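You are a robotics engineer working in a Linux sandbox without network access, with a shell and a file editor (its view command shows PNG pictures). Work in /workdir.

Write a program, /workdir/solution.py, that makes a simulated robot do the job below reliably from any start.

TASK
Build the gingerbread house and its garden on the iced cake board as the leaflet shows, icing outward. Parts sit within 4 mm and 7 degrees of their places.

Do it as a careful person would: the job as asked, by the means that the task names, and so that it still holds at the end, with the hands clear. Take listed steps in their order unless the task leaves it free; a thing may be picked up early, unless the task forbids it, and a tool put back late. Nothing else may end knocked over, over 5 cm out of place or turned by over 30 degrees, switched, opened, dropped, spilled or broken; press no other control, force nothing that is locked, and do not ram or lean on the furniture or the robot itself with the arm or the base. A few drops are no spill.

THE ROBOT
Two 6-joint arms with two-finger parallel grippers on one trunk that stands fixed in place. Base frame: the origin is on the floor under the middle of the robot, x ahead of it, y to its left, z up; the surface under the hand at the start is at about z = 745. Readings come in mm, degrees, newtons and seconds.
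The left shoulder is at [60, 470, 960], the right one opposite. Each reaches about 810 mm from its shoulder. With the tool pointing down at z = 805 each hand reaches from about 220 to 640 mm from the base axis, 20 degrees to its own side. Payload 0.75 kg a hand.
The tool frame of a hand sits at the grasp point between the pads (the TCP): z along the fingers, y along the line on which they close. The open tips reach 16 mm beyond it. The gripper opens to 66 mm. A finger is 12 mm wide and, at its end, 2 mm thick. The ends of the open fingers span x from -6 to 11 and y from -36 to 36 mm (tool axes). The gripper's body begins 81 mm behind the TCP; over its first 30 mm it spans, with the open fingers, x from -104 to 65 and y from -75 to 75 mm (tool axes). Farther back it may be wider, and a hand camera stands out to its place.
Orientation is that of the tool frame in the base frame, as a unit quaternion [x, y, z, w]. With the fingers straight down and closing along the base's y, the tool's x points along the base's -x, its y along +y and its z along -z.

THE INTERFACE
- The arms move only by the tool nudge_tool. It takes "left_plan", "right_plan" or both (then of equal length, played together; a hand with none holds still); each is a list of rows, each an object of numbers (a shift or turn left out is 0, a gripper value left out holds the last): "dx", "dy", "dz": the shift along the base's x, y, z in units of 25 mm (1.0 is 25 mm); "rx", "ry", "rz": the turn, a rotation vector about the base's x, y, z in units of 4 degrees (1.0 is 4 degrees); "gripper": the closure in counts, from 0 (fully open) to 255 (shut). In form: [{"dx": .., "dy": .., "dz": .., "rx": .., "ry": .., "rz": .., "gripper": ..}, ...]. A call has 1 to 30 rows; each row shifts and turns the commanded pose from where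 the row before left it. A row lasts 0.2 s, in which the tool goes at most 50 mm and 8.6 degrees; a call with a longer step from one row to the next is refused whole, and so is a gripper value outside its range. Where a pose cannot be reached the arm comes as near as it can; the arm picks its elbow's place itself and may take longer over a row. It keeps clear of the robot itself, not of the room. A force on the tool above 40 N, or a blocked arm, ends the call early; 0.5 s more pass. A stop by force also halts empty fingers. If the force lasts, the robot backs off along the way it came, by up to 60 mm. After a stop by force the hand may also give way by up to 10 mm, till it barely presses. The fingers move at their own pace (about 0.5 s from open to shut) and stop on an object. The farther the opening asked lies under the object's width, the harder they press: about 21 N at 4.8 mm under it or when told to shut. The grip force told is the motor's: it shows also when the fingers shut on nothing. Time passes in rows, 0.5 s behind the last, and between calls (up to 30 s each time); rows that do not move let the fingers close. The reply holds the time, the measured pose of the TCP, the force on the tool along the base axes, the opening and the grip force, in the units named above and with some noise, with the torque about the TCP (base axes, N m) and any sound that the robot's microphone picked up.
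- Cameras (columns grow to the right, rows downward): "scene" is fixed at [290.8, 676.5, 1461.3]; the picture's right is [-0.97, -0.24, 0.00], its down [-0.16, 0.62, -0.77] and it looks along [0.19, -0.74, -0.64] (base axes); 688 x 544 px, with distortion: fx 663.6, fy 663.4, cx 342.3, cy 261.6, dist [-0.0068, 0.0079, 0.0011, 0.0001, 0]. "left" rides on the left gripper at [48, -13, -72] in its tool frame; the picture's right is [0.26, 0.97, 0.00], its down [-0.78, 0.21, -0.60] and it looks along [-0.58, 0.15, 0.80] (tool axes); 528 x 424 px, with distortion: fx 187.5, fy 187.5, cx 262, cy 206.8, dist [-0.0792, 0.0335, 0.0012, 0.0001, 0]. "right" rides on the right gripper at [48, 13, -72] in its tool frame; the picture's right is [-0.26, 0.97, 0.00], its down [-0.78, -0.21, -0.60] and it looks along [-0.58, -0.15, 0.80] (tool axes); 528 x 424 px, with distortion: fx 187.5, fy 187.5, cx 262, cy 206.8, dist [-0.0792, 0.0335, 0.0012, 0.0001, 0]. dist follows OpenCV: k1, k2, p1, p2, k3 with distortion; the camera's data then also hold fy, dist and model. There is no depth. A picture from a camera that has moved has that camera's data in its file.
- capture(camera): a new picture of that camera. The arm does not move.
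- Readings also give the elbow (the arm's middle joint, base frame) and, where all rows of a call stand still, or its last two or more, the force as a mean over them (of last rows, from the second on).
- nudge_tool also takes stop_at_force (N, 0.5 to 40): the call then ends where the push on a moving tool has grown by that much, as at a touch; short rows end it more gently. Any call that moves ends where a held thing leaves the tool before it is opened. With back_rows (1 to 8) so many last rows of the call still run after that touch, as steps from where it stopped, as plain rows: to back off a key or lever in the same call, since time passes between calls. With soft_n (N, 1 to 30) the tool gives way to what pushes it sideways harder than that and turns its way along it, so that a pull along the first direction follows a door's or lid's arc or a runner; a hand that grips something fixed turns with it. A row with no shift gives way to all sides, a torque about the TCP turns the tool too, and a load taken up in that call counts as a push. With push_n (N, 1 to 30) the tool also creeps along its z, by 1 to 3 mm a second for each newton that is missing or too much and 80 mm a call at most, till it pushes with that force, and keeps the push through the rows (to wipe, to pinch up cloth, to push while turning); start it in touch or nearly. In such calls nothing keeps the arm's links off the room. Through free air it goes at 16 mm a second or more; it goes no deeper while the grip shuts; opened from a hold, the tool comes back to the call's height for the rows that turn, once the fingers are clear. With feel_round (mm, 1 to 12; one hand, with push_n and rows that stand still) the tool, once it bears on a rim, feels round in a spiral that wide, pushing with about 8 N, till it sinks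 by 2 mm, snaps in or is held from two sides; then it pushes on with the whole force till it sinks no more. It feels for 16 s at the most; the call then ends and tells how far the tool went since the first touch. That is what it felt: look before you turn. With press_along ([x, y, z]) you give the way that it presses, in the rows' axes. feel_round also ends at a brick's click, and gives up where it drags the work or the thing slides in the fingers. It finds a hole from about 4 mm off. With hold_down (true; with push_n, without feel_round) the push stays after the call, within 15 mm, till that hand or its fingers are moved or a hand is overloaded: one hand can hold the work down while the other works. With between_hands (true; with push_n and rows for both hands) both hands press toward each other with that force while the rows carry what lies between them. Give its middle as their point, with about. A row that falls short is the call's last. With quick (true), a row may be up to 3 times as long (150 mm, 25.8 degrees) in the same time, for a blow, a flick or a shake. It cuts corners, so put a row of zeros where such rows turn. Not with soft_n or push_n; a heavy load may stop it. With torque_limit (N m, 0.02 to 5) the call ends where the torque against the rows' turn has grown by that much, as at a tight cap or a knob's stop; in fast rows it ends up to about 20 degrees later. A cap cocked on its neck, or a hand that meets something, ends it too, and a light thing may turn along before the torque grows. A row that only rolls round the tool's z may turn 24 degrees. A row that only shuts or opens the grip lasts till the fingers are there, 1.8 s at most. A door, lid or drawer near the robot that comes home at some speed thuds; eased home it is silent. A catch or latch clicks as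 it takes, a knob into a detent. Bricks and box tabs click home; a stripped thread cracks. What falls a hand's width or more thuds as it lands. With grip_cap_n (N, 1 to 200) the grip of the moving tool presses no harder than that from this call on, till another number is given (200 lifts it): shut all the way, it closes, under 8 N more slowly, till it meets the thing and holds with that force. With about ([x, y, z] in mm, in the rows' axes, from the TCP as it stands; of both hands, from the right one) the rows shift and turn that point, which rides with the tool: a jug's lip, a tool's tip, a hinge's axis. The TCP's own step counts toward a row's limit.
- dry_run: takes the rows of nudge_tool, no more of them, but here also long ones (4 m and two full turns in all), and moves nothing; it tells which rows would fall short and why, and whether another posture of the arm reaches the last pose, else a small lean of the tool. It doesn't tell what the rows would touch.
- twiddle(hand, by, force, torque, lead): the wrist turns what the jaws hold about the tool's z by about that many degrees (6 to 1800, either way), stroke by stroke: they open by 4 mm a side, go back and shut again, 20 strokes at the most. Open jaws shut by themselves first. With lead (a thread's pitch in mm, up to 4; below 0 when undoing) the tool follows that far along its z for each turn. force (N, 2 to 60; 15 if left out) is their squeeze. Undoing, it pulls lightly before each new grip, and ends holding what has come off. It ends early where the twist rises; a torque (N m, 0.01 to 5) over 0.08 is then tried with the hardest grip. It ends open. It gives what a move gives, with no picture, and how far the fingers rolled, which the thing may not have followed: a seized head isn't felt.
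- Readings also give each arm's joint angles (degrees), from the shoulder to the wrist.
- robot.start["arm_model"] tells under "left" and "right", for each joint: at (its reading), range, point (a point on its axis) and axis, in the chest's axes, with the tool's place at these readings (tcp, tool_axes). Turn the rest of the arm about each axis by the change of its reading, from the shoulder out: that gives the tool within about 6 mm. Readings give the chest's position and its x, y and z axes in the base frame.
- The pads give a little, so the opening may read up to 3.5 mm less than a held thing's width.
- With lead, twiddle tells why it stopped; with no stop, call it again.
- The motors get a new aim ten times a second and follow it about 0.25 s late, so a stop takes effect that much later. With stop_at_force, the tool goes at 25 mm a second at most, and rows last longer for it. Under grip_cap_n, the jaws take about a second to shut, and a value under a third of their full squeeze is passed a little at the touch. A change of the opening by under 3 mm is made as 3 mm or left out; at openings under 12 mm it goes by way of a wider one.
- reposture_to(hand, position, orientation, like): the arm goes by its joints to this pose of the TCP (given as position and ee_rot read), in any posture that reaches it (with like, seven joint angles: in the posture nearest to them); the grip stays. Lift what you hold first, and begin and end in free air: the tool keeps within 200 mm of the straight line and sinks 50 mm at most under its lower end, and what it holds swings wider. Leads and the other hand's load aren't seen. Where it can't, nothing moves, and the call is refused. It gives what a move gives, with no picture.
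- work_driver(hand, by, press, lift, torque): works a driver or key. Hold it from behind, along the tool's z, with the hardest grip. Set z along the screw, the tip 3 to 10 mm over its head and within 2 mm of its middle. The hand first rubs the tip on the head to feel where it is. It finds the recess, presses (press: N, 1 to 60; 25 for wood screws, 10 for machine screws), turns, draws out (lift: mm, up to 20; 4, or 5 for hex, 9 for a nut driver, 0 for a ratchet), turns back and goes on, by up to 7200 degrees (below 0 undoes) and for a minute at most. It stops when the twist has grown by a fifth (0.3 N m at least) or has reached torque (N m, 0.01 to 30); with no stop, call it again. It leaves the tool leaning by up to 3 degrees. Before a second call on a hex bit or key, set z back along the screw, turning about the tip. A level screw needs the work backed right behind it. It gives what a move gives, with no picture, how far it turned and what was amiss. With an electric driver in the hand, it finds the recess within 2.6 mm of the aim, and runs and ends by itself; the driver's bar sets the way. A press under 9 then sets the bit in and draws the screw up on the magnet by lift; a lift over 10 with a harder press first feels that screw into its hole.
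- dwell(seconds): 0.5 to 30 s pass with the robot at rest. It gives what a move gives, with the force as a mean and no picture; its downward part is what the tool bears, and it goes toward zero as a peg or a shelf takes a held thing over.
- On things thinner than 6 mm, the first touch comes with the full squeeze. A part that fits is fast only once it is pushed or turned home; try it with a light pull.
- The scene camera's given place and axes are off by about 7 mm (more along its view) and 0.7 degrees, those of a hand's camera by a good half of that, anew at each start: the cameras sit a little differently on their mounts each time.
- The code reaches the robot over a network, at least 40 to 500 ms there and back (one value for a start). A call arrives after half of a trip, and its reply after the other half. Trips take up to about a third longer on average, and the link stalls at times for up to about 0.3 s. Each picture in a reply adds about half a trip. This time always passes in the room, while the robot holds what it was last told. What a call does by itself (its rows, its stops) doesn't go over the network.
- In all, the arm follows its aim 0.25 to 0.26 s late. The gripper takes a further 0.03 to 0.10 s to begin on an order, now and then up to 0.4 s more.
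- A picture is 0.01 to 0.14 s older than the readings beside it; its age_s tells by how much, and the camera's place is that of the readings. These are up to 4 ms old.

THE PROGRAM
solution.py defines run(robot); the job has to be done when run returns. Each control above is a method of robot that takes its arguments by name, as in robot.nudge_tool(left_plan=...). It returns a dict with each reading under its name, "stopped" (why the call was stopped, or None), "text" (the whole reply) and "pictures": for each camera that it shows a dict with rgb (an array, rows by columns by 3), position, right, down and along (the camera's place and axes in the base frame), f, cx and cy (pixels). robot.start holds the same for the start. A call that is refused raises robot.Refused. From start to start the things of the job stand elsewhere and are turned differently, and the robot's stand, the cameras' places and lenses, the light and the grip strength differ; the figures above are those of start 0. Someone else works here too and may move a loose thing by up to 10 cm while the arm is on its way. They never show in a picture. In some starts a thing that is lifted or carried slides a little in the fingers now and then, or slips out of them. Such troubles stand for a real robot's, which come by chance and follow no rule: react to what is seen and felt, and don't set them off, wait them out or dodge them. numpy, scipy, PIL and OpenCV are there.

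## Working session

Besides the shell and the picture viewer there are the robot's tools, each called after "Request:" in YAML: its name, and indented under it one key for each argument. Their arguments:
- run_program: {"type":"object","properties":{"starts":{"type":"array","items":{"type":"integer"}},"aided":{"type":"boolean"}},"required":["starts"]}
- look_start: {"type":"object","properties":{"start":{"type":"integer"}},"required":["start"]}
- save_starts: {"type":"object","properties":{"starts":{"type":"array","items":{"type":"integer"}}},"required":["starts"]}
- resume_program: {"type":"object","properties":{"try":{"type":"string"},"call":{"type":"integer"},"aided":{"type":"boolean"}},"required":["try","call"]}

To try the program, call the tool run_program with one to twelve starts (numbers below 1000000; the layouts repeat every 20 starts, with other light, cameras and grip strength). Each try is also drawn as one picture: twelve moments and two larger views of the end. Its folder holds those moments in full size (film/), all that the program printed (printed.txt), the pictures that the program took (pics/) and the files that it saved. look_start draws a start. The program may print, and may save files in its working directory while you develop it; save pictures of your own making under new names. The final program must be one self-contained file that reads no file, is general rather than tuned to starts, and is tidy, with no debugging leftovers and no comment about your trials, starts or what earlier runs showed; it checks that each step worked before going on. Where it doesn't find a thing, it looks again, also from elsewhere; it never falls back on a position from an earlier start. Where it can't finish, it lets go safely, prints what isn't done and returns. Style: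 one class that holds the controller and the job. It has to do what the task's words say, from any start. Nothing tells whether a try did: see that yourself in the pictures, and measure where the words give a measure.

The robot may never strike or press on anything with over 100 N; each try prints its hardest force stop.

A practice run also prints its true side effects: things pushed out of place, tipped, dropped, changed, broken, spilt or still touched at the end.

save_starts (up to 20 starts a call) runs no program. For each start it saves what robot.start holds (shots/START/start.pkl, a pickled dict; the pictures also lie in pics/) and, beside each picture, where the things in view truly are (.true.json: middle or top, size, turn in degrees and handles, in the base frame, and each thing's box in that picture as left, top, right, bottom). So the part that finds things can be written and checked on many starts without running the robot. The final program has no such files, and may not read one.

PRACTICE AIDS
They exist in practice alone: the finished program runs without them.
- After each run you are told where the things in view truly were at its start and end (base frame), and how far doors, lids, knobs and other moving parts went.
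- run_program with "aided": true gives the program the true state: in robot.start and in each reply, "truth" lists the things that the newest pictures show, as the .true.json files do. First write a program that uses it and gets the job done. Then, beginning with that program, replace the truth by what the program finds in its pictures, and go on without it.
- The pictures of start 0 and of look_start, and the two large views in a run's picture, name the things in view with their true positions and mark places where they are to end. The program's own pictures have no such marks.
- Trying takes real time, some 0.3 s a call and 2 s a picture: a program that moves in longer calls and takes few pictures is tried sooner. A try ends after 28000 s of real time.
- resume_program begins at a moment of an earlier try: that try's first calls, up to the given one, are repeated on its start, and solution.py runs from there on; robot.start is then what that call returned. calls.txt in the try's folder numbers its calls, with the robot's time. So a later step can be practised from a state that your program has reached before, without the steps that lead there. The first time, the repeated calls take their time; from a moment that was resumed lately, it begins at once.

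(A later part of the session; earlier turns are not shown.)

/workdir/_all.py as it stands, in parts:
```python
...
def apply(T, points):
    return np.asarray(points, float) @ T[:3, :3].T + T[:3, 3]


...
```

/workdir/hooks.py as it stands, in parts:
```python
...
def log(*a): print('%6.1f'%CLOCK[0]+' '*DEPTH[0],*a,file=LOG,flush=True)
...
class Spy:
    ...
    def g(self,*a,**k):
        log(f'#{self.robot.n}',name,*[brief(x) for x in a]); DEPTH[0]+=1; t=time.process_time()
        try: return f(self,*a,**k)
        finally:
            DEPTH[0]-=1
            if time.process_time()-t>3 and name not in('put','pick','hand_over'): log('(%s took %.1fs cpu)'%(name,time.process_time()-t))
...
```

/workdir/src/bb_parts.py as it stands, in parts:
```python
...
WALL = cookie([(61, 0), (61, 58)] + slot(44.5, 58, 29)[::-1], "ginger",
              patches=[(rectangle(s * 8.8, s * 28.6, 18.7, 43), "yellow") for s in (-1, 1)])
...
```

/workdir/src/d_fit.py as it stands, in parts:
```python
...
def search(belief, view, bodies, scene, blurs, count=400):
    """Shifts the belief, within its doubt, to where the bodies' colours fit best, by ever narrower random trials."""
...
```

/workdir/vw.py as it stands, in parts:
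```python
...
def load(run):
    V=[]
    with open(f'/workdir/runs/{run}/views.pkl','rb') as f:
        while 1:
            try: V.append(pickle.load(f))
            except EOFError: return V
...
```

Request:
run_program:
  starts: [0,2,3,6,9,13,1,7,12,16,18,19]
  aided: true

```text
start 0: the program ran to its end; ended at 861 s after 599 calls; force stops 0; side effects: none; picture: runs/017_start0/film.png
truly, at the start (base frame, mm): iced cake board middle [506.0, -51.0, 756.0], turned -4.0 degrees; gingerbread wall middle [429.0, 231.0, 782.0], turned -78.0 degrees; door gable middle [531.0, 252.0, 817.0], turned -78.0 degrees; gingerbread roof panel middle [632.0, 274.0, 803.0], turned -78.0 degrees; gingerbread wall middle [480.0, 242.0, 782.0], turned -78.0 degrees; window gable middle [582.0, 263.0, 817.0], turned -78.0 degrees; gingerbread roof panel middle [683.0, 285.0, 803.0], turned -78.0 degrees; green tree cookie middle [485.0, -318.0, 788.0], turned -80.0 degrees; white tree cookie middle [584.0, -300.0, 796.0], turned -80.0 degrees; green tree cookie middle [534.0, -309.0, 788.0], turned -80.0 degrees; white tree cookie middle [633.0, -292.0, 796.0], turned -80.0 degrees; peppermint stick middle [564.0, -395.0, 768.0], turned -90.0 degrees; lollipop middle [364.0, -512.0, 753.0], turned -170.0 degrees; lollipop middle [420.0, -574.0, 753.0], turned 172.0 degrees; red gumdrop middle [350.0, -268.0, 756.0], turned 36.0 degrees; yellow gumdrop middle [314.0, -418.0, 756.0], turned 123.0 degrees
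truly, at the end (base frame, mm): iced cake board middle [374.0, -85.0, 756.0], turned -4.0 degrees; gingerbread wall middle [330.0, -50.0, 788.0], turned -94.0 degrees; door gable middle [374.0, -97.0, 823.0], turned -4.0 degrees; gingerbread roof panel middle [416.0, -55.0, 853.0], turned 86.0 degrees; gingerbread wall middle [422.0, -56.0, 788.0], turned 86.0 degrees; window gable middle [380.0, -9.0, 823.0], turned 176.0 degrees; gingerbread roof panel middle [338.0, -51.0, 853.0], turned -94.0 degrees; green tree cookie middle [485.0, -318.0, 788.0], turned -80.0 degrees; white tree cookie middle [584.0, -300.0, 796.0], turned -80.0 degrees; green tree cookie middle [534.0, -309.0, 788.0], turned -80.0 degrees; white tree cookie middle [633.0, -292.0, 796.0], turned -80.0 degrees; peppermint stick middle [377.0, -52.0, 893.0], turned -4.0 degrees; lollipop middle [364.0, -512.0, 753.0], turned -170.0 degrees; lollipop middle [420.0, -574.0, 753.0], turned 172.0 degrees; red gumdrop middle [350.0, -268.0, 756.0], turned 36.0 degrees; yellow gumdrop middle [314.0, -418.0, 756.0], turned 123.0 degrees
Not in place: green tree, gree | placed 7 setbacks 0 calls 599 cpu 201

start 2: the program ran to its end; ended at 1108 s after 853 calls; force stops 0; side effects: none; picture: runs/017_start2/film.png
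truly, at the start (base frame, mm): iced cake board middle [513.0, -57.0, 756.0], turned -99.0 degrees; gingerbread wall middle [430.0, 278.0, 782.0], turned -97.0 degrees; door gable middle [533.0, 265.0, 817.0], turned -97.0 degrees; gingerbread roof panel middle [637.0, 252.0, 803.0], turned -97.0 degrees; gingerbread wall middle [482.0, 271.0, 782.0], turned -97.0 degrees; window gable middle [585.0, 259.0, 817.0], turned -97.0 degrees; gingerbread roof panel middle [688.0, 246.0, 803.0], turned -97.0 degrees; green tree cookie middle [362.0, -292.0, 788.0], turned -89.0 degrees; white tree cookie middle [462.0, -290.0, 796.0], turned -89.0 degrees; green tree cookie middle [412.0, -291.0, 788.0], turned -89.0 degrees; white tree cookie middle [512.0, -289.0, 796.0], turned -89.0 degrees; peppermint stick middle [540.0, -381.0, 768.0], turned -79.0 degrees; lollipop middle [318.0, -386.0, 753.0], turned 14.0 degrees; lollipop middle [642.0, -271.0, 753.0], turned -6.0 degrees; red gumdrop middle [313.0, -229.0, 756.0], turned -177.0 degrees; yellow gumdrop middle [582.0, -533.0, 756.0], turned 73.0 degrees
truly, at the end (base frame, mm): iced cake board middle [515.0, -58.0, 756.0], turned -99.0 degrees; gingerbread wall middle [554.0, -17.0, 788.0], turned 170.0 degrees; door gable middle [504.0, -55.0, 823.0], turned -99.0 degrees; gingerbread roof panel middle [552.0, -24.0, 853.0], turned 170.0 degrees; gingerbread wall middle [539.0, -108.0, 788.0], turned -10.0 degrees; window gable middle [590.0, -71.0, 823.0], turned 81.0 degrees; gingerbread roof panel middle [540.0, -101.0, 853.0], turned -10.0 degrees; green tree cookie middle [362.0, -292.0, 788.0], turned -89.0 degrees; white tree cookie middle [462.0, -290.0, 796.0], turned -89.0 degrees; green tree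 cookie middle [412.0, -291.0, 788.0], turned -89.0 degrees; white tree cookie middle [512.0, -289.0, 796.0], turned -89.0 degrees; peppermint stick middle [544.0, -62.0, 893.0], turned -100.0 degrees; lollipop middle [318.0, -386.0, 753.0], turned 14.0 degrees; lollipop middle [642.0, -271.0, 753.0], turned -6.0 degrees; red gumdrop middle [313.0, -229.0, 756.0], turned -177.0 degrees; yellow gumdrop middle [582.0, -533.0, 756.0], turned 73.0 degrees
CAP | placed 7 setbacks 4 calls 850 cpu 200

start 3: the program ran to its end; ended at 850 s after 516 calls; force stops 0; side effects: none; picture: runs/017_start3/film.png
truly, at the start (base frame, mm): iced cake board middle [488.0, -112.0, 756.0], turned -90.0 degrees; gingerbread wall middle [303.0, 237.0, 782.0], turned -98.0 degrees; door gable middle [405.0, 222.0, 817.0], turned -98.0 degrees; gingerbread roof panel middle [508.0, 207.0, 803.0], turned -98.0 degrees; gingerbread wall middle [354.0, 230.0, 782.0], turned -98.0 degrees; window gable middle [457.0, 215.0, 817.0], turned -98.0 degrees; gingerbread roof panel middle [560.0, 200.0, 803.0], turned -98.0 degrees; green tree cookie middle [397.0, -371.0, 788.0], turned -84.0 degrees; white tree cookie middle [497.0, -361.0, 796.0], turned -84.0 degrees; green tree cookie middle [447.0, -366.0, 788.0], turned -84.0 degrees; white tree cookie middle [546.0, -356.0, 796.0], turned -84.0 degrees; peppermint stick middle [514.0, -445.0, 768.0], turned -90.0 degrees; lollipop middle [692.0, -272.0, 753.0], turned 169.0 degrees; lollipop middle [393.0, -575.0, 753.0], turned 11.0 degrees; red gumdrop middle [308.0, -324.0, 756.0], turned -87.0 degrees; yellow gumdrop middle [298.0, -439.0, 756.0], turned -49.0 degrees
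truly, at the end (base frame, mm): iced cake board middle [489.0, -112.0, 756.0], turned -90.0 degrees; gingerbread wall middle [521.0, -66.0, 788.0], turned -179.0 degrees; door gable middle [476.0, -113.0, 823.0], turned -90.0 degrees; gingerbread roof panel middle [520.0, -151.0, 853.0], turned 1.0 degrees; gingerbread wall middle [520.0, -158.0, 788.0], turned 1.0 degrees; window gable middle [564.0, -112.0, 823.0], turned 90.0 degrees; gingerbread roof panel middle [521.0, -74.0, 853.0], turned -179.0 degrees; green tree cookie middle [397.0, -371.0, 788.0], turned -84.0 degrees; white tree cookie middle [497.0, -361.0, 796.0], turned -84.0 degrees; green tree cookie middle [447.0, -366.0, 788.0], turned -84.0 degrees; white tree cookie middle [546.0, -356.0, 796.0], turned -84.0 degrees; peppermint stick middle [522.0, -112.0, 893.0], turned 91.0 degrees; lollipop middle [692.0, -272.0, 753.0], turned 169.0 degrees; lollipop middle [393.0, -575.0, 753.0], turned 11.0 degrees; red gumdrop middle [308.0, -324.0, 756.0], turned -87.0 degrees; yellow gumdrop middle [298.0, -439.0, 756.0], turned -49.0 degrees
Not in place: green tree, gree | placed 7 setbacks 0 calls 516 cpu 154

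start 6: the program ran to its end; ended at 847 s after 560 calls; force stops 0; side effects: none; picture: runs/017_start6/film.png
truly, at the start (base frame, mm): iced cake board middle [434.0, -19.0, 756.0], turned 8.0 degrees; gingerbread wall middle [302.0, 209.0, 782.0], turned -71.0 degrees; door gable middle [400.0, 242.0, 817.0], turned -71.0 degrees; gingerbread roof panel middle [499.0, 276.0, 803.0], turned -71.0 degrees; gingerbread wall middle [351.0, 225.0, 782.0], turned -71.0 degrees; window gable middle [450.0, 259.0, 817.0], turned -71.0 degrees; gingerbread roof panel middle [548.0, 293.0, 803.0], turned -71.0 degrees; green tree cookie middle [420.0, -263.0, 788.0], turned -94.0 degrees; white tree cookie middle [520.0, -270.0, 796.0], turned -94.0 degrees; green tree cookie middle [470.0, -266.0, 788.0], turned -94.0 degrees; white tree cookie middle [570.0, -273.0, 796.0], turned -94.0 degrees; peppermint stick middle [513.0, -351.0, 768.0], turned -86.0 degrees; lollipop middle [715.0, -187.0, 753.0], turned -1.0 degrees; lollipop middle [324.0, -257.0, 753.0], turned -23.0 degrees; red gumdrop middle [316.0, -478.0, 756.0], turned -154.0 degrees; yellow gumdrop middle [327.0, -189.0, 756.0], turned 21.0 degrees
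truly, at the end (base frame, mm): iced cake board middle [402.0, -114.0, 756.0], turned 8.0 degrees; gingerbread wall middle [353.0, -89.0, 788.0], turned -82.0 degrees; door gable middle [405.0, -126.0, 823.0], turned 8.0 degrees; gingerbread roof panel middle [437.0, -77.0, 853.0], turned 98.0 degrees; gingerbread wall middle [444.0, -76.0, 788.0], turned 98.0 degrees; window gable middle [393.0, -39.0, 823.0], turned -172.0 degrees; gingerbread roof panel middle [360.0, -88.0, 853.0], turned -82.0 degrees; green tree cookie middle [420.0, -263.0, 788.0], turned -94.0 degrees; white tree cookie middle [520.0, -270.0, 796.0], turned -94.0 degrees; green tree cookie middle [470.0, -266.0, 788.0], turned -94.0 degrees; white tree cookie middle [570.0, -273.0, 796.0], turned -94.0 degrees; peppermint stick middle [399.0, -82.0, 893.0], turned -172.0 degrees; lollipop middle [715.0, -187.0, 753.0], turned -1.0 degrees; lollipop middle [361.0, -278.0, 753.0], turned 137.0 degrees; red gumdrop middle [316.0, -478.0, 756.0], turned -154.0 degrees; yellow gumdrop middle [315.0, -278.0, 756.0], turned -89.0 degrees
Not in place: green tree, gree | placed 7 setbacks 1 calls 559 cpu 167

start 9: the program ran to its end; ended at 918 s after 691 calls; force stops 0; side effects: none; picture: runs/017_start9/film.png
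truly, at the start (base frame, mm): iced cake board middle [431.0, -3.0, 756.0], turned 2.0 degrees; gingerbread wall middle [339.0, 282.0, 782.0], turned -95.0 degrees; door gable middle [443.0, 272.0, 817.0], turned -95.0 degrees; gingerbread roof panel middle [546.0, 262.0, 803.0], turned -95.0 degrees; gingerbread wall middle [391.0, 277.0, 782.0], turned -95.0 degrees; window gable middle [495.0, 267.0, 817.0], turned -95.0 degrees; gingerbread roof panel middle [598.0, 257.0, 803.0], turned -95.0 degrees; green tree cookie middle [447.0, -259.0, 788.0], turned -95.0 degrees; white tree cookie middle [547.0, -268.0, 796.0], turned -95.0 degrees; green tree cookie middle [497.0, -263.0, 788.0], turned -95.0 degrees; white tree cookie middle [597.0, -272.0, 796.0], turned -95.0 degrees; peppermint stick middle [486.0, -352.0, 768.0], turned -91.0 degrees; lollipop middle [551.0, -175.0, 753.0], turned -134.0 degrees; lollipop middle [337.0, -477.0, 753.0], turned -152.0 degrees; red gumdrop middle [409.0, -164.0, 756.0], turned 53.0 degrees; yellow gumdrop middle [300.0, -279.0, 756.0], turned -28.0 degrees
truly, at the end (base frame, mm): iced cake board middle [342.0, -58.0, 756.0], turned 1.0 degrees; gingerbread wall middle [295.0, -26.0, 788.0], turned -89.0 degrees; door gable middle [342.0, -69.0, 823.0], turned 1.0 degrees; gingerbread roof panel middle [380.0, -24.0, 853.0], turned 91.0 degrees; gingerbread wall middle [387.0, -25.0, 788.0], turned 91.0 degrees; window gable middle [340.0, 19.0, 823.0], turned -179.0 degrees; gingerbread roof panel middle [303.0, -26.0, 852.0], turned -89.0 degrees; green tree cookie middle [447.0, -259.0, 788.0], turned -95.0 degrees; white tree cookie middle [547.0, -268.0, 796.0], turned -95.0 degrees; green tree cookie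 middle [497.0, -263.0, 788.0], turned -95.0 degrees; white tree cookie middle [597.0, -272.0, 796.0], turned -95.0 degrees; peppermint stick middle [341.0, -26.0, 893.0], turned -179.0 degrees; lollipop middle [577.0, -179.0, 753.0], turned -1.0 degrees; lollipop middle [337.0, -477.0, 753.0], turned -152.0 degrees; red gumdrop middle [299.0, -202.0, 756.0], turned 64.0 degrees; yellow gumdrop middle [300.0, -279.0, 756.0], turned -28.0 degrees
Not in place: green tree, gree | placed 7 setbacks 2 calls 691 cpu 177

start 13: the program ran to its end; ended at 633 s after 412 calls; force stops 0; side effects: none; picture: runs/017_start13/film.png
truly, at the start (base frame, mm): iced cake board middle [429.0, -84.0, 756.0], turned 169.0 degrees; gingerbread wall middle [337.0, 194.0, 782.0], turned -83.0 degrees; door gable middle [440.0, 207.0, 817.0], turned -83.0 degrees; gingerbread roof panel middle [543.0, 220.0, 803.0], turned -83.0 degrees; gingerbread wall middle [389.0, 201.0, 782.0], turned -83.0 degrees; window gable middle [492.0, 213.0, 817.0], turned -83.0 degrees; gingerbread roof panel middle [595.0, 226.0, 803.0], turned -83.0 degrees; green tree cookie middle [450.0, -333.0, 788.0], turned -70.0 degrees; white tree cookie middle [544.0, -300.0, 796.0], turned -70.0 degrees; green tree cookie middle [497.0, -317.0, 788.0], turned -70.0 degrees; white tree cookie middle [591.0, -283.0, 796.0], turned -70.0 degrees; peppermint stick middle [508.0, -430.0, 768.0], turned -83.0 degrees; lollipop middle [361.0, -255.0, 753.0], turned 94.0 degrees; lollipop middle [610.0, -567.0, 753.0], turned 12.0 degrees; red gumdrop middle [620.0, -463.0, 756.0], turned 152.0 degrees; yellow gumdrop middle [289.0, -515.0, 756.0], turned -127.0 degrees
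truly, at the end (base frame, mm): iced cake board middle [384.0, -83.0, 756.0], turned 168.0 degrees; gingerbread wall middle [332.0, -106.0, 788.0], turned -102.0 degrees; door gable middle [387.0, -72.0, 823.0], turned 168.0 degrees; gingerbread roof panel middle [416.0, -122.0, 853.0], turned 78.0 degrees; gingerbread wall middle [422.0, -124.0, 788.0], turned 78.0 degrees; window gable middle [369.0, -158.0, 823.0], turned -12.0 degrees; gingerbread roof panel middle [339.0, -108.0, 853.0], turned -102.0 degrees; green tree cookie middle [450.0, -333.0, 788.0], turned -70.0 degrees; white tree cookie middle [544.0, -300.0, 796.0], turned -70.0 degrees; green tree cookie middle [497.0, -317.0, 788.0], turned -70.0 degrees; white tree cookie middle [591.0, -283.0, 796.0], turned -70.0 degrees; peppermint stick middle [508.0, -430.0, 768.0], turned -83.0 degrees; lollipop middle [358.0, -244.0, 753.0], turned 60.0 degrees; lollipop middle [610.0, -567.0, 753.0], turned 12.0 degrees; red gumdrop middle [620.0, -463.0, 756.0], turned 152.0 degrees; yellow gumdrop middle [289.0, -515.0, 756.0], turned -127.0 degrees
Not in place: green tree, gree | placed 6 setbacks 14 calls 412 cpu 192

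start 1: the program ran to its end; ended at 1371 s after 853 calls; force stops 0; side effects: none; picture: runs/017_start1/film.png
truly, at the start (base frame, mm): iced cake board middle [452.0, 55.0, 756.0], turned -180.0 degrees; gingerbread wall middle [387.0, 367.0, 782.0], turned -90.0 degrees; door gable middle [491.0, 367.0, 817.0], turned -90.0 degrees; gingerbread roof panel middle [595.0, 368.0, 803.0], turned -90.0 degrees; gingerbread wall middle [439.0, 367.0, 782.0], turned -90.0 degrees; window gable middle [543.0, 368.0, 817.0], turned -90.0 degrees; gingerbread roof panel middle [647.0, 368.0, 803.0], turned -90.0 degrees; green tree cookie middle [393.0, -194.0, 788.0], turned -92.0 degrees; white tree cookie middle [493.0, -197.0, 796.0], turned -92.0 degrees; green tree cookie middle [443.0, -195.0, 788.0], turned -92.0 degrees; white tree cookie middle [543.0, -199.0, 796.0], turned -92.0 degrees; peppermint stick middle [508.0, -296.0, 768.0], turned -88.0 degrees; lollipop middle [295.0, -132.0, 753.0], turned 52.0 degrees; lollipop middle [636.0, -200.0, 753.0], turned 77.0 degrees; red gumdrop middle [619.0, -388.0, 756.0], turned 57.0 degrees; yellow gumdrop middle [302.0, -336.0, 756.0], turned 103.0 degrees
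truly, at the end (base frame, mm): iced cake board middle [362.0, 52.0, 756.0], turned -180.0 degrees; gingerbread wall middle [387.0, 367.0, 782.0], turned -90.0 degrees; door gable middle [491.0, 367.0, 817.0], turned -90.0 degrees; gingerbread roof panel middle [595.0, 368.0, 803.0], turned -90.0 degrees; gingerbread wall middle [439.0, 367.0, 782.0], turned -90.0 degrees; window gable middle [543.0, 368.0, 817.0], turned -90.0 degrees; gingerbread roof panel middle [647.0, 368.0, 803.0], turned -90.0 degrees; green tree cookie middle [478.0, 73.0, 794.0], turned 0.0 degrees; white tree cookie middle [248.0, 73.0, 802.0], turned 90.0 degrees; green tree cookie middle [248.0, 72.0, 794.0], turned 0.0 degrees; white tree cookie middle [478.0, 74.0, 802.0], turned -90.0 degrees; peppermint stick middle [508.0, -296.0, 768.0], turned -88.0 degrees; lollipop middle [401.0, 102.0, 780.0], turned 179.0 degrees; lollipop middle [321.0, 102.0, 780.0], turned 151.0 degrees; red gumdrop middle [433.0, 136.0, 770.0], turned 124.0 degrees; yellow gumdrop middle [363.0, 136.0, 770.0], turned 147.0 degrees
CAP | placed 9 setbacks 10 calls 850 cpu 271

start 7: the program ran to its end; ended at 985 s after 579 calls; force stops 0; side effects: none; picture: runs/017_start7/film.png
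truly, at the start (base frame, mm): iced cake board middle [502.0, -19.0, 756.0], turned -30.0 degrees; gingerbread wall middle [343.0, 244.0, 782.0], turned -85.0 degrees; door gable middle [447.0, 253.0, 817.0], turned -85.0 degrees; gingerbread roof panel middle [550.0, 262.0, 803.0], turned -85.0 degrees; gingerbread wall middle [395.0, 249.0, 782.0], turned -85.0 degrees; window gable middle [499.0, 257.0, 817.0], turned -85.0 degrees; gingerbread roof panel middle [602.0, 266.0, 803.0], turned -85.0 degrees; green tree cookie middle [423.0, -314.0, 788.0], turned -64.0 degrees; white tree cookie middle [513.0, -270.0, 796.0], turned -64.0 degrees; green tree cookie middle [468.0, -292.0, 788.0], turned -64.0 degrees; white tree cookie middle [558.0, -248.0, 796.0], turned -64.0 degrees; peppermint stick middle [564.0, -395.0, 768.0], turned -90.0 degrees; lollipop middle [655.0, -249.0, 753.0], turned 115.0 degrees; lollipop middle [623.0, -561.0, 753.0], turned -164.0 degrees; red gumdrop middle [393.0, -513.0, 756.0], turned -53.0 degrees; yellow gumdrop middle [305.0, -351.0, 756.0], turned -56.0 degrees
truly, at the end (base frame, mm): iced cake board middle [418.0, -22.0, 756.0], turned -30.0 degrees; gingerbread wall middle [343.0, 244.0, 782.0], turned -85.0 degrees; door gable middle [447.0, 253.0, 817.0], turned -85.0 degrees; gingerbread roof panel middle [550.0, 262.0, 803.0], turned -85.0 degrees; gingerbread wall middle [395.0, 249.0, 782.0], turned -85.0 degrees; window gable middle [499.0, 257.0, 817.0], turned -85.0 degrees; gingerbread roof panel middle [602.0, 266.0, 803.0], turned -85.0 degrees; green tree cookie middle [508.0, -97.0, 794.0], turned -30.0 degrees; white tree cookie middle [508.0, -97.0, 802.0], turned 60.0 degrees; green tree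 cookie middle [309.0, 19.0, 794.0], turned -30.0 degrees; white tree cookie middle [309.0, 20.0, 802.0], turned -120.0 degrees; peppermint stick middle [564.0, -395.0, 768.0], turned -90.0 degrees; lollipop middle [427.0, -82.0, 780.0], turned -33.0 degrees; lollipop middle [360.0, -42.0, 780.0], turned 96.0 degrees; red gumdrop middle [315.0, -58.0, 770.0], turned 39.0 degrees; yellow gumdrop middle [376.0, -94.0, 770.0], turned -98.0 degrees
Not in place: wall, wall, door | placed 9 setbacks 0 calls 579 cpu 174

start 12: the program ran to its end; ended at 1019 s after 697 calls; force stops 0; side effects: none; picture: runs/017_start12/film.png
truly, at the start (base frame, mm): iced cake board middle [444.0, -25.0, 756.0], turned 104.0 degrees; gingerbread wall middle [360.0, 260.0, 782.0], turned -93.0 degrees; door gable middle [464.0, 255.0, 817.0], turned -93.0 degrees; gingerbread roof panel middle [568.0, 250.0, 803.0], turned -93.0 degrees; gingerbread wall middle [412.0, 257.0, 782.0], turned -93.0 degrees; window gable middle [516.0, 253.0, 817.0], turned -93.0 degrees; gingerbread roof panel middle [620.0, 248.0, 803.0], turned -93.0 degrees; green tree cookie middle [366.0, -268.0, 788.0], turned -103.0 degrees; white tree cookie middle [463.0, -289.0, 796.0], turned -103.0 degrees; green tree cookie middle [415.0, -278.0, 788.0], turned -103.0 degrees; white tree cookie middle [512.0, -300.0, 796.0], turned -103.0 degrees; peppermint stick middle [520.0, -396.0, 768.0], turned -89.0 degrees; lollipop middle [597.0, -320.0, 753.0], turned 108.0 degrees; lollipop middle [339.0, -515.0, 753.0], turned 80.0 degrees; red gumdrop middle [529.0, -514.0, 756.0], turned 2.0 degrees; yellow gumdrop middle [303.0, -337.0, 756.0], turned -137.0 degrees
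truly, at the end (base frame, mm): iced cake board middle [357.0, 8.0, 756.0], turned 106.0 degrees; door gable middle [464.0, 255.0, 817.0], turned -93.0 degrees; gingerbread roof panel middle [568.0, 250.0, 803.0], turned -93.0 degrees; gingerbread wall middle [412.0, 257.0, 782.0], turned -93.0 degrees; window gable middle [516.0, 253.0, 817.0], turned -93.0 degrees; gingerbread roof panel middle [620.0, 248.0, 803.0], turned -93.0 degrees; green tree cookie middle [408.0, -97.0, 794.0], turned 106.0 degrees; white tree cookie middle [409.0, -97.0, 802.0], turned -164.0 degrees; green tree cookie middle [345.0, 125.0, 794.0], turned -74.0 degrees; white tree cookie middle [345.0, 125.0, 802.0], turned -165.0 degrees; peppermint stick middle [520.0, -396.0, 768.0], turned -89.0 degrees; lollipop middle [393.0, 62.0, 780.0], turned 125.0 degrees; lollipop middle [414.0, -17.0, 780.0], turned 93.0 degrees; red gumdrop middle [458.0, -35.0, 770.0], turned 159.0 degrees; yellow gumdrop middle [439.0, 32.0, 770.0], turned 102.0 degrees; green gumdrop middle [420.0, 99.0, 770.0], turned 123.0 degrees
Not in place: wall, wall, door | placed 9 setbacks 0 calls 697 cpu 226

start 16: the program ran to its end; ended at 1074 s after 662 calls; force stops 0; side effects: none; picture: runs/017_start16/film.png
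truly, at the start (base frame, mm): iced cake board middle [480.0, 22.0, 756.0], turned 164.0 degrees; gingerbread wall middle [368.0, 271.0, 782.0], turned -69.0 degrees; door gable middle [465.0, 309.0, 817.0], turned -69.0 degrees; gingerbread roof panel middle [562.0, 347.0, 803.0], turned -69.0 degrees; gingerbread wall middle [416.0, 290.0, 782.0], turned -69.0 degrees; window gable middle [513.0, 328.0, 817.0], turned -69.0 degrees; gingerbread roof panel middle [610.0, 366.0, 803.0], turned -69.0 degrees; green tree cookie middle [442.0, -182.0, 788.0], turned -95.0 degrees; white tree cookie middle [541.0, -191.0, 796.0], turned -95.0 degrees; green tree cookie middle [492.0, -186.0, 788.0], turned -95.0 degrees; white tree cookie middle [591.0, -195.0, 796.0], turned -95.0 degrees; peppermint stick middle [571.0, -279.0, 768.0], turned -89.0 degrees; lollipop middle [349.0, -194.0, 753.0], turned -133.0 degrees; lollipop middle [331.0, -284.0, 753.0], turned -168.0 degrees; red gumdrop middle [654.0, -222.0, 756.0], turned 30.0 degrees; yellow gumdrop middle [328.0, -358.0, 756.0], turned -63.0 degrees
truly, at the end (base frame, mm): iced cake board middle [480.0, 22.0, 756.0], turned 164.0 degrees; gingerbread wall middle [368.0, 271.0, 782.0], turned -69.0 degrees; gingerbread wall middle [416.0, 290.0, 782.0], turned -69.0 degrees; gingerbread roof panel middle [610.0, 366.0, 803.0], turned -69.0 degrees; green tree cookie middle [597.0, 10.0, 794.0], turned -16.0 degrees; white tree cookie middle [598.0, 11.0, 802.0], turned -106.0 degrees; green tree cookie middle [376.0, 74.0, 794.0], turned -16.0 degrees; white tree cookie middle [376.0, 75.0, 802.0], turned -105.0 degrees; peppermint stick middle [571.0, -279.0, 768.0], turned -89.0 degrees; lollipop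 middle [532.0, 60.0, 780.0], turned 137.0 degrees; lollipop middle [456.0, 82.0, 780.0], turned 161.0 degrees; red gumdrop middle [572.0, 84.0, 770.0], turned -45.0 degrees; yellow gumdrop middle [505.0, 103.0, 770.0], turned 107.0 degrees; card divider middle [354.0, -620.0, 767.0], turned -90.0 degrees; card divider middle [394.0, -620.0, 767.0], turned -90.0 degrees; card divider middle [434.0, -620.0, 767.0], turned -90.0 degrees
Not in place: wall, wall, door | placed 9 setbacks 11 calls 661 cpu 175

start 18: the program ran to its end; ended at 1012 s after 562 calls; force stops 0; side effects: none; picture: runs/017_start18/film.png
truly, at the start (base frame, mm): iced cake board middle [510.0, -134.0, 756.0], turned -88.0 degrees; gingerbread wall middle [365.0, 194.0, 782.0], turned -102.0 degrees; door gable middle [467.0, 173.0, 817.0], turned -102.0 degrees; gingerbread roof panel middle [568.0, 151.0, 803.0], turned -102.0 degrees; gingerbread wall middle [416.0, 183.0, 782.0], turned -102.0 degrees; window gable middle [517.0, 162.0, 817.0], turned -102.0 degrees; gingerbread roof panel middle [619.0, 141.0, 803.0], turned -102.0 degrees; green tree cookie middle [437.0, -363.0, 788.0], turned -91.0 degrees; white tree cookie middle [537.0, -365.0, 796.0], turned -91.0 degrees; green tree cookie middle [487.0, -364.0, 788.0], turned -91.0 degrees; white tree cookie middle [587.0, -366.0, 796.0], turned -91.0 degrees; peppermint stick middle [560.0, -448.0, 768.0], turned -88.0 degrees; lollipop middle [673.0, -283.0, 753.0], turned -49.0 degrees; lollipop middle [657.0, -175.0, 753.0], turned 12.0 degrees; red gumdrop middle [588.0, -573.0, 756.0], turned 73.0 degrees; yellow gumdrop middle [318.0, -367.0, 756.0], turned -64.0 degrees
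truly, at the end (base frame, mm): iced cake board middle [510.0, -134.0, 756.0], turned -88.0 degrees; gingerbread wall middle [365.0, 194.0, 782.0], turned -102.0 degrees; door gable middle [467.0, 173.0, 817.0], turned -102.0 degrees; gingerbread roof panel middle [568.0, 151.0, 803.0], turned -102.0 degrees; gingerbread wall middle [416.0, 183.0, 782.0], turned -102.0 degrees; window gable middle [517.0, 162.0, 817.0], turned -102.0 degrees; gingerbread roof panel middle [619.0, 141.0, 803.0], turned -102.0 degrees; green tree cookie middle [487.0, -19.0, 794.0], turned 92.0 degrees; white tree cookie middle [495.0, -249.0, 802.0], turned -179.0 degrees; green tree cookie middle [494.0, -250.0, 794.0], turned 92.0 degrees; white tree cookie middle [487.0, -19.0, 802.0], turned -178.0 degrees; peppermint stick middle [560.0, -448.0, 768.0], turned -88.0 degrees; lollipop middle [465.0, -174.0, 780.0], turned 97.0 degrees; lollipop middle [463.0, -95.0, 780.0], turned 57.0 degrees; red gumdrop middle [425.0, -66.0, 770.0], turned -109.0 degrees; yellow gumdrop middle [427.0, -137.0, 770.0], turned -179.0 degrees
Not in place: wall, wall, door | placed 9 setbacks 0 calls 562 cpu 182

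start 19: the program ran to its end; ended at 1332 s after 850 calls; force stops 0; side effects: none; picture: runs/017_start19/film.png
truly, at the start (base frame, mm): iced cake board middle [447.0, 30.0, 756.0], turned 108.0 degrees; gingerbread wall middle [328.0, 304.0, 782.0], turned -82.0 degrees; door gable middle [431.0, 318.0, 817.0], turned -82.0 degrees; gingerbread roof panel middle [534.0, 332.0, 803.0], turned -82.0 degrees; gingerbread wall middle [379.0, 311.0, 782.0], turned -82.0 degrees; window gable middle [483.0, 325.0, 817.0], turned -82.0 degrees; gingerbread roof panel middle [586.0, 339.0, 803.0], turned -82.0 degrees; green tree cookie middle [373.0, -204.0, 788.0], turned -99.0 degrees; white tree cookie middle [471.0, -219.0, 796.0], turned -99.0 degrees; green tree cookie middle [422.0, -212.0, 788.0], turned -99.0 degrees; white tree cookie middle [521.0, -227.0, 796.0], turned -99.0 degrees; peppermint stick middle [514.0, -345.0, 768.0], turned -90.0 degrees; lollipop middle [696.0, -416.0, 753.0], turned 120.0 degrees; lollipop middle [555.0, -489.0, 753.0], turned 103.0 degrees; red gumdrop middle [374.0, -488.0, 756.0], turned 98.0 degrees; yellow gumdrop middle [608.0, -272.0, 756.0], turned -135.0 degrees
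truly, at the end (base frame, mm): iced cake board middle [374.0, 28.0, 756.0], turned 110.0 degrees; gingerbread wall middle [328.0, 304.0, 782.0], turned -82.0 degrees; door gable middle [431.0, 318.0, 817.0], turned -82.0 degrees; gingerbread roof panel middle [534.0, 332.0, 803.0], turned -82.0 degrees; gingerbread wall middle [379.0, 311.0, 782.0], turned -82.0 degrees; window gable middle [483.0, 325.0, 817.0], turned -82.0 degrees; gingerbread roof panel middle [586.0, 339.0, 803.0], turned -82.0 degrees; green tree cookie middle [433.0, -72.0, 794.0], turned -70.0 degrees; white tree cookie middle [434.0, -72.0, 802.0], turned 21.0 degrees; green tree cookie middle [352.0, 143.0, 794.0], turned -69.0 degrees; white tree cookie middle [352.0, 142.0, 802.0], turned -158.0 degrees; peppermint stick middle [514.0, -345.0, 768.0], turned -90.0 degrees; lollipop middle [407.0, 81.0, 780.0], turned 111.0 degrees; lollipop middle [433.0, 10.0, 780.0], turned 82.0 degrees; red gumdrop middle [477.0, -8.0, 770.0], turned -92.0 degrees; yellow gumdrop middle [453.0, 58.0, 770.0], turned -174.0 degrees
CAP | placed 8 setbacks 3 calls 850 cpu 274
```

```bash
cd /workdir
ls runs/017_start2 | grep -v "^s[itb][0-9]"; for n in 0 2 3 6 9 13 1 7 12 16 18 19; do echo "== $n"; grep "SETBACK\|PRINT The" runs/017_start$n/log.txt | sed 's/^ *//; s/  */ /g' | cut -c1-90 | awk '{k=$3 $4 $5 $6; if(k!=p)print; p=k}' ; done
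```

```text
aims.pkl
calls.txt
film
film.png
log.txt
pics
printed.txt
solution.py
start.pkl
views.pkl
== 0
== 2
294.2 SETBACK0 something is in the way of the left hand
399.5 SETBACK1 the right arm refused: it found no way there; nothing moved
== 3
== 6
383.2 SETBACK0 the right arm refused: it found no way there; nothing moved
== 9
601.6 SETBACK0 the roof does not sit in its place
715.9 SETBACK1 no free way for the left arm
== 13
561.9 SETBACK0 the stick is not where it was
598.5 SETBACK1 no grasp brings the stick to its place
== 1
204.0 SETBACK0 the left arm refused: it found no way there; nothing moved
210.7 SETBACK1 no grasp brings the green tree to its place
245.3 SETBACK2 the left arm refused: it found no way there; nothing moved
275.5 SETBACK4 no grasp brings the green tree to its place
== 7
== 12
== 16
0.0 SETBACK0 no grasp brings the green tree to its place
84.5 SETBACK2 the left arm refused: it found no way there; nothing moved
92.2 SETBACK3 no grasp brings the green tree to its place
== 18
== 19
826.6 SETBACK0 something is in the way of the right hand
1251.6 SETBACK2 the right arm was stopped: stopped (right hand): the held thing left the t
```

```bash
cd /workdir; cat > su.py <<'E'
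"""summary of puts: sights per put"""
import sys,re,glob
for f in sorted(glob.glob(f'runs/{sys.argv[1]}_start*/log.txt'),key=lambda s:int(re.search(r'start(\d+)',s)[1])):
    out=[];cur=None
    for l in open(f):
        m=re.search(r'#(\d+) (put|pick|hand_over|set_down|slide|inspect) ?(\S*) ?(\S*)',l)
        if m:
            if m[2]=='put': cur=[m[3][:2]+(m[4][0] if m[4] not in('left','right') else ''),0,0]; out.append(cur)
            else:
                cur=None
                if m[2]!='pick': out.append([m[2][:3].upper(),None])
        if cur and 'SIGHT' in l: cur[1]+=1
        if cur and re.search(r'inch h [-\d.]+P',l): cur[2]+=1
        if 'SETBACK' in l: out.append(['!',None])
    print(re.search(r'start(\d+)',f)[1],' '.join(o[0]+('' if o[1] is None else str(o[1]-(3 if o[0] in('dog','wig','wht') else 2))+("'%d"%o[2] if o[2] else '')) for o in out))
E
python su.py 017; grep -h "gap . 0 ->" runs/017_start{3,9,12}/log.txt | awk '{printf "%s%s/%s ",$3,$6,$8}'
```

```text
0 SLI wa7'15 wa1'1 dog1 wig1 ro1 ro1 st1 INS
1 SLI HAN ! ! HAN ! HAN ! ! ! ! ! ! ! HAN grt1 grt1 wht3'2 wht1 SET lo5 lo4 SET reg1 SET yeg1 SET grg1 INS
2 wa1 HAN wa1 dog-3 ! dog1 HAN ! HAN ! HAN ! HAN wig13'32 SLI HAN ro1 HAN ro1 st1 SLI
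3 wa1 HAN wa1 dog1 HAN wig1 ro1 HAN ro1 st1 INS
6 SET SET SLI wa1 wa1 HAN ! HAN dog1 wig1 ro1 ro1 st1 INS
7 SLI grt1 grt1 wht1'1 wht1 lo2 SET lo1 reg1 yeg1 grg1 INS
9 SET SET SLI wa1 wa1 dog1 wig1 ro7'9 ! ro1 HAN ! HAN ro1 st1 INS
12 SLI grt1 grt1 wht8'7 wht1 lo1 SET lo2 reg1 yeg2 SET grg1 INS
13 SLI wa1 wa1'3 dog1 wig1 ro1 ro1 ! ! ! ! ! ! ! ! ! ! ! ! ! !
16 ! ! HAN ! ! ! ! ! ! HAN grt1 ! ! ! HAN grt1 wht1 wht1'1 lo1 lo1 SET reg1 SET yeg1 SET grg1 INS
18 grt1'2 grt1 wht1 wht1 lo2 lo2 reg1 yeg1 grg1 INS
19 SLI grt1 grt1'1 wht1 HAN wht1 lo1 SET lo1 reg2 ! reg15 yeg-1 ! SET yeg1 ! SET
r6.0/16.0 l5.9/16.9 r5.3/16.8 l5.9/16.6 l6.1/19.1 r4.9/15.4 l5.9/16.2 l5.7/15.8 r5.2/15.0 r10.8/15.9 r21.8/17.6 r22.1/6.8 l19.4/22.8 l5.8/16.6 l6.1/16.0 l5.8/16.3 l5.4/16.1 l6.1/16.5 r5.8/16.6 l5.8/15.9 r4.8/15.2 r10.9/16.4 l19.6/23.8 r6.0/14.6 r6.0/14.6 r6.0/20.5 r6.2/18.6 r21.6/19.4 r21.7/19.2 r21.3/19.0 r22.3/6.1 r22.3/4.7 r22.3/4.4 l22.3/5.7 
```

```bash
cd /workdir; cat > lg.sh <<'E'
#!/bin/bash
# lg.sh run t0 t1 [v]: compact log between sim times; v = with views
awk -v a=$2 -v b=$3 '$1+0>=a && $1+0<=b' /workdir/runs/$1/log.txt | grep -v "retire\|TEXT stops" | { if [ -z "$4" ]; then grep -v " V[0-9]\|travel"; else cat; fi; } | cut -c1-170 | sed 's/^ *[0-9.]* *//; s/inch \(.\) \[[^]]*\]/i\1/; s/inch h /h/; s/ F \[[^]]*\]//; s/  */ /g; s/\[ /[/g; s/ gap [0-9.]*$//; s/SIGHT/S/; s/^\(#[0-9]* watch [a-z]*\).*/\1/; s/^glide /g/' | awk '/^(i[lr]|g[lr] |h-?[0-9]|V[0-9])/{sub(/miss /,""); printf "%s; ", $0; n=1; next} {if(n)print ""; n=0; print}'
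E
grep -n "put wall" runs/017_start0/log.txt; ./lg.sh 017_start0 200 345
```

```text
78: 238.1 #117 put wall left
194: 364.4 #250 put wall left
gap r 30.0 -> 29.6 grip 0.0
gr 30.0 n4 [0.4 -0.1 -0.3] 0.3deg; gr 25.0 n3 [0.1 -0.1 0.6] 0.1deg; 
(slide took 5.4s cpu)
(fetch took 5.4s cpu)
#98 plan wall [-46. 32. 0.]
PLAN l@[-4. 0. 37.] tilt 4 depth 28 l@[-4. 0. 37.] tilt 4 depth 28 cost 0.8 
#98 pick wall left
#98 watch left
gl 5.1 n2 [0.7 0.4 -0.3] 0.5deg; gl 41.3 n5 [-0.4 0.1 -0.1] 0.4deg; 
gap l 0 -> 5.9 grip 20.0
gl 34.0 n4 [-0.1 -0.4 -1.1] 0.2deg; 
#117 put wall left
gl 15.5 n3 [0.1 -0.6 0.1] 0.3deg; 
#126 watch right
S h 12.8 top 15.3 (-0.6 0.5) ang 2.4 doubt 1.4 ERR [-0.6 0.5 8.5]
gl 3.4 n2 [-0.4 0.8 -0.9] 0.7deg; gl 1.2 n1 [-0.4 1. -0.9] 0.6deg; gl 1.4 n1 [-0.4 1.1 -1.1] 0.3deg; gl 1.6 n1 [-0. 0.6 -0.4] 0.2deg; h8.4 (0.4 1.1); h8.4P (0.5 1.0); h8.3P (0.6 0.2); 
S h 7.8 top 8.1 (-1.1 0.5) ang 0.4 doubt 1.3 ERR [-2.1 0.7 7.5]
h11.0 (-1.3 -0.9); gl 2.2 n1 [-0.7 1.3 -0.9] 0.3deg; gl 1.7 n1 [-0.6 1.2 -0.9] 0.3deg; gl 1.6 n1 [0.7 -0.8 -0.9] 0.3deg; gl 1.4 n1 [0.7 -0.6 0.2] 0.3deg; h12.3 (1.4 1.7); h7.8P (-0.1 -0.3); h7.6 (1.4 0.2); h7.6P (1.3 0.3); h7.4P (1.2 -0.0); 
S h 6.7 top 6.7 (-0.7 0.4) ang 0.5 doubt 1.3 ERR [-0.8 0.4 6.4]
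h9.4 (-1.5 -0.6); gl 3.2 n1 [1.3 0.4 3.2] 0.6deg; gl 3.5 n1 [1.9 0.6 3.1] 0.3deg; gl 3.7 n1 [2.5 0. 3.3] 0.3deg; gl 4.2 n1 [2.8 0.1 3.2] 0.4deg; gl 4.2 n2 [2.1 -0.1 3. ] 0.6deg; gl 3.7 n1 [1.9 -0.2 3.1] 0.5deg; gl 3.7 n1 [1.3 -0.1 2.8] 0.2deg; h13.9 (1.9 1.8); h13.8P (1.8 1.5); h13.6P (1.3 0.8); 
S h 10.7 top 13.2 (-0.3 1.8) ang 2.7 doubt 1.3 ERR [-1.2 0.3 2.4]
h13.2 (-0.4 -0.0); gl 1.8 n2 [-0.7 0.1 -1.6] 0.5deg; gl 1.8 n1 [-0.8 -0. -0.3] 0.2deg; h6.9 (0.7 -1.3); h6.6 (2.8 0.1); h6.5P (3.2 -0.3); h6.5P (2.8 -0.5); 
S h 5.7 top 7.1 (4.4 0.6) ang 1.4 doubt 1.3 ERR [-1.5 0.5 1.4]
h9.9 (4.6 0.2); gl 2.3 n1 [-0.8 0.5 -3.5] 0.3deg; gl 3.6 n1 [-1. -0.5 -0.1] 0.4deg; gl 1.1 n1 [-0. -0.6 -0. ] 0.6deg; h6.4 (2.3 -0.2); h5.4 (3.4 0.3); h5.3P (1.2 -1.0); h5.3P (0.5 -1.2); 
S h 5.2 top 6.4 (1.6 -0.4) ang 1.2 doubt 1.3 ERR [-2.1 -0.5 0.9]
h10.4 (2.0 -0.7); gl 1.8 n1 [-0.4 -0.3 -1.2] 0.3deg; h5.2 (-0.0 -1.5); h5.1 (0.4 -1.2); h5.0P (0.3 -1.3); h4.9P (-0.4 -1.9); 
#204 watch right
S h 3.9 top 7.1 (3.0 -0.4) ang 3.0 doubt 1.3 ERR [-0.7 -0.3 -0.5]
h8.3 (3.1 -1.0); gl 1.2 n2 [-1. 0.8 -1.3] 0.6deg; h4.3 (-0.3 -0.6); h2.9 (-1.4 0.2); h2.6 (-1.5 0.5); h2.3P (-0.3 1.1); h1.9P (-0.8 -0.1); 
S h 1.8 top 2.8 (-1.0 0.3) ang 0.9 doubt 1.2 ERR [-1.6 0.7 -0.5]
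gap l 16.0 -> 15.6 grip 0.1
gl 43.6 n5 [-0.1 -0.3 -0.2] 0.2deg; 
S h 0.0 top 0.1 (-0.9 0.3) ang 0.3 doubt 0.7 ERR [-1. 0.7 -0.3]
#231 plan wall [46. 32. 0.]
PLAN l@[3. 0. 33.] tilt 26 depth 40 l@[3. 0. 33.] tilt 26 depth 40 cost 1.2 
#231 pick wall left
```

```bash
cd /workdir; ./lg.sh 017_start0 228 275 v | grep -o "V[0-9][^S#]*" | cut -c1-330; cat vw.py
```

```text
V20 l wall 94/113 1.8; 
V21 l wall 89/116 0.2; board 361/385 2.1; gl 15.5 n3 [0.1 -0.6 0.1] 0.3deg; V22 l wall 90/115 0.8; board 328/373 0.2; 
V23 r wall 30/48 1.4; board 557/603 1.4; V24 s wall 21/28 1.0; board 300/342 1.0; V25 l wall 96/119 0.8; board 325/368 0.5; 
V26 r wall 32/51 0.5; board 539/587 1.8; V27 s wall 18/22 0.3; board 306/343 0.3; V28 l wall 97/118 0.5; board 330/366 0.5; 
"usage: vw.py run idx... -> v/o.png with belief overlays"
from dev import *
FORMS={'board':BOARD,'leaflet':LEAFLET,**{n:f for n,(f,_) in HOLDERS.items()},**{n:k.form for n,k in KINDS.items()}}
def load(run):
    V=[]
    with open(f'/workdir/runs/{run}/views.pkl','rb') as f:
        while 1:
            try: V.append(pickle.load(f))
            except EOFError: return V
def toview(d):
    rgb=cv2.imdecode(d['jpg'],1).astype('float32'); return Record(rgb=rgb,tones=tone(cv2.GaussianBlur(rgb,(0,0),.7)),maps={},K=d['K'],dist=d['dist'],T=d['T'],cam=d['cam'])
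def scene_of(d):
    b=new_belief(); B=[new_frame(b,T,six(0,0),name=n,form=FORMS[n],colour=KINDS[n].colour if n in KINDS else 'icing' if n=='board' else 'wood') for n,T in d['bodies']]
    S=[solid(x.form,x.T,x.colour,x) for x in B]
    for h,(T,gap,q) in d['arms'].items(): S+=hand_solids(h,T,gap)+arm_solids(h,q)
    return B,S
def overlay(d,focus=None,size=130,s=3):
    v=toview(d); B,S=scene_of(d); im=cv2.resize(v.rgb[...,::-1].astype('uint8'),None,fx=s,fy=s,interpolation=cv2.INTER_CUBIC)
    for b in B:
        if b.name=='leaflet': continue
        e=visible_edges(v,b,S)
        if len(e.uv)<3: continue
        measure_edges(v,e,2.5); good=(e.merit>.2)&(np.abs(misses(v,e)[0])<1.3)
        for u,g in zip(e.uv,good): cv2.circle(im,tuple(map(int,(u+.5)*s)),1,(255,255,0) if g else (255,0,255),-1)
    if focus:
        c=[b for b in B if b.name.startswith(focus.rstrip('12'))][-1 if focus[-1]=='2' else 0]; u=project(v,apply(c.T,c.form.middle))[0]
        x,y=[int(np.clip(u[k]-size,0,v.rgb.shape[1-k]-2*size)*s) for k in(0,1)]; im=im[y:y+2*size*s,x:x+2*size*s]
    return im
if __name__=='__main__':
    ims=[]; cache={}; run=None; focus=None; size=100; cols=3
    for a in sys.argv[1:]:
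        if '_start' in a: run=a; V=load(a)
        elif a[0]=='@': focus=a[1:] or None
        elif a[0]=='s': size=int(a[1:])
        elif a[0]=='c': cols=int(a[1:])
        else: im=overlay(V[int(a)],focus,size); im=cv2.resize(im,None,fx=1500/cols/im.shape[1],fy=1500/cols/im.shape[1],interpolation=cv2.INTER_AREA); cv2.putText(im,a,(5,20),0,.6,(0,255,255),2); ims.append(im)
    mont(ims,'/workdir/v/o.png',cols)
```

```bash
cd /workdir; python vw.py 017_start0 19 22 23 26 28 c3 @wall s70 24; python - <<'E'
from vw import *
V=load('017_start0')
for i in (19,20,21,22,23,25,26,28,31,34,37):
    d=V[i]; T=[T for n,T in d['bodies'] if n=='wall'][0]; B=[T for n,T in d['bodies'] if n=='board'][0]
    t=[x for x in d['truth'] if 'wall' in x['name']]; c=apply(T,WALL.middle); t=min(t,key=lambda x:np.linalg.norm(c-x['centre'])) if t else {}
    print(i,d['cam'],c,t.get('centre'),t.get('tilt'),t.get('foot_top_z'),'tool',d['arms']['left'][0][:3,3],'board z %.1f'%B[2,3])
E
```

```text
19 left [430.91 231.53 781.  ] [429.0, 231.0, 782.0] 0 [753.0, 811.0] tool [427.55 244.57 846.29] board z 758.1
20 left [432.82 232.   813.73] [429.0, 231.0, 804.0] 2 [773.0, 834.0] tool [429.71 239.66 832.64] board z 758.1
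21 left [332.8  -44.73 817.59] [328.0, -44.0, 807.0] 3 [776.0, 839.0] tool [331.   -36.59 836.55] board z 758.2
22 left [331.9  -45.93 801.37] [327.0, -46.0, 792.0] 3 [760.0, 823.0] tool [330.24 -38.16 821.08] board z 758.2
23 right [330.09 -45.6  800.5 ] [327.0, -46.0, 792.0] 3 [760.0, 824.0] tool [328.95 -37.6  821.49] board z 758.2
25 left [331.01 -45.3  799.99] [327.0, -46.0, 792.0] 3 [761.0, 824.0] tool [329.88 -37.9  821.54] board z 758.2
26 right [330.98 -45.33 795.45] [328.0, -47.0, 788.0] 2 [759.0, 817.0] tool [330.19 -36.84 816.91] board z 758.2
28 left [332.35 -45.36 795.02] [328.0, -47.0, 788.0] 2 [759.0, 817.0] tool [331.35 -37.16 817.03] board z 758.2
31 left [333.1  -48.21 793.99] [329.0, -49.0, 788.0] 2 [759.0, 817.0] tool [332.12 -39.8  816.88] board z 758.3
34 left [334.2  -50.44 798.04] [330.0, -51.0, 796.0] 2 [767.0, 825.0] tool [333.54 -42.25 823.82] board z 758.4
37 left [333.31 -53.14 792.98] [329.0, -54.0, 792.0] 4 [759.0, 825.0] tool [333.4  -43.64 819.38] board z 758.3
```

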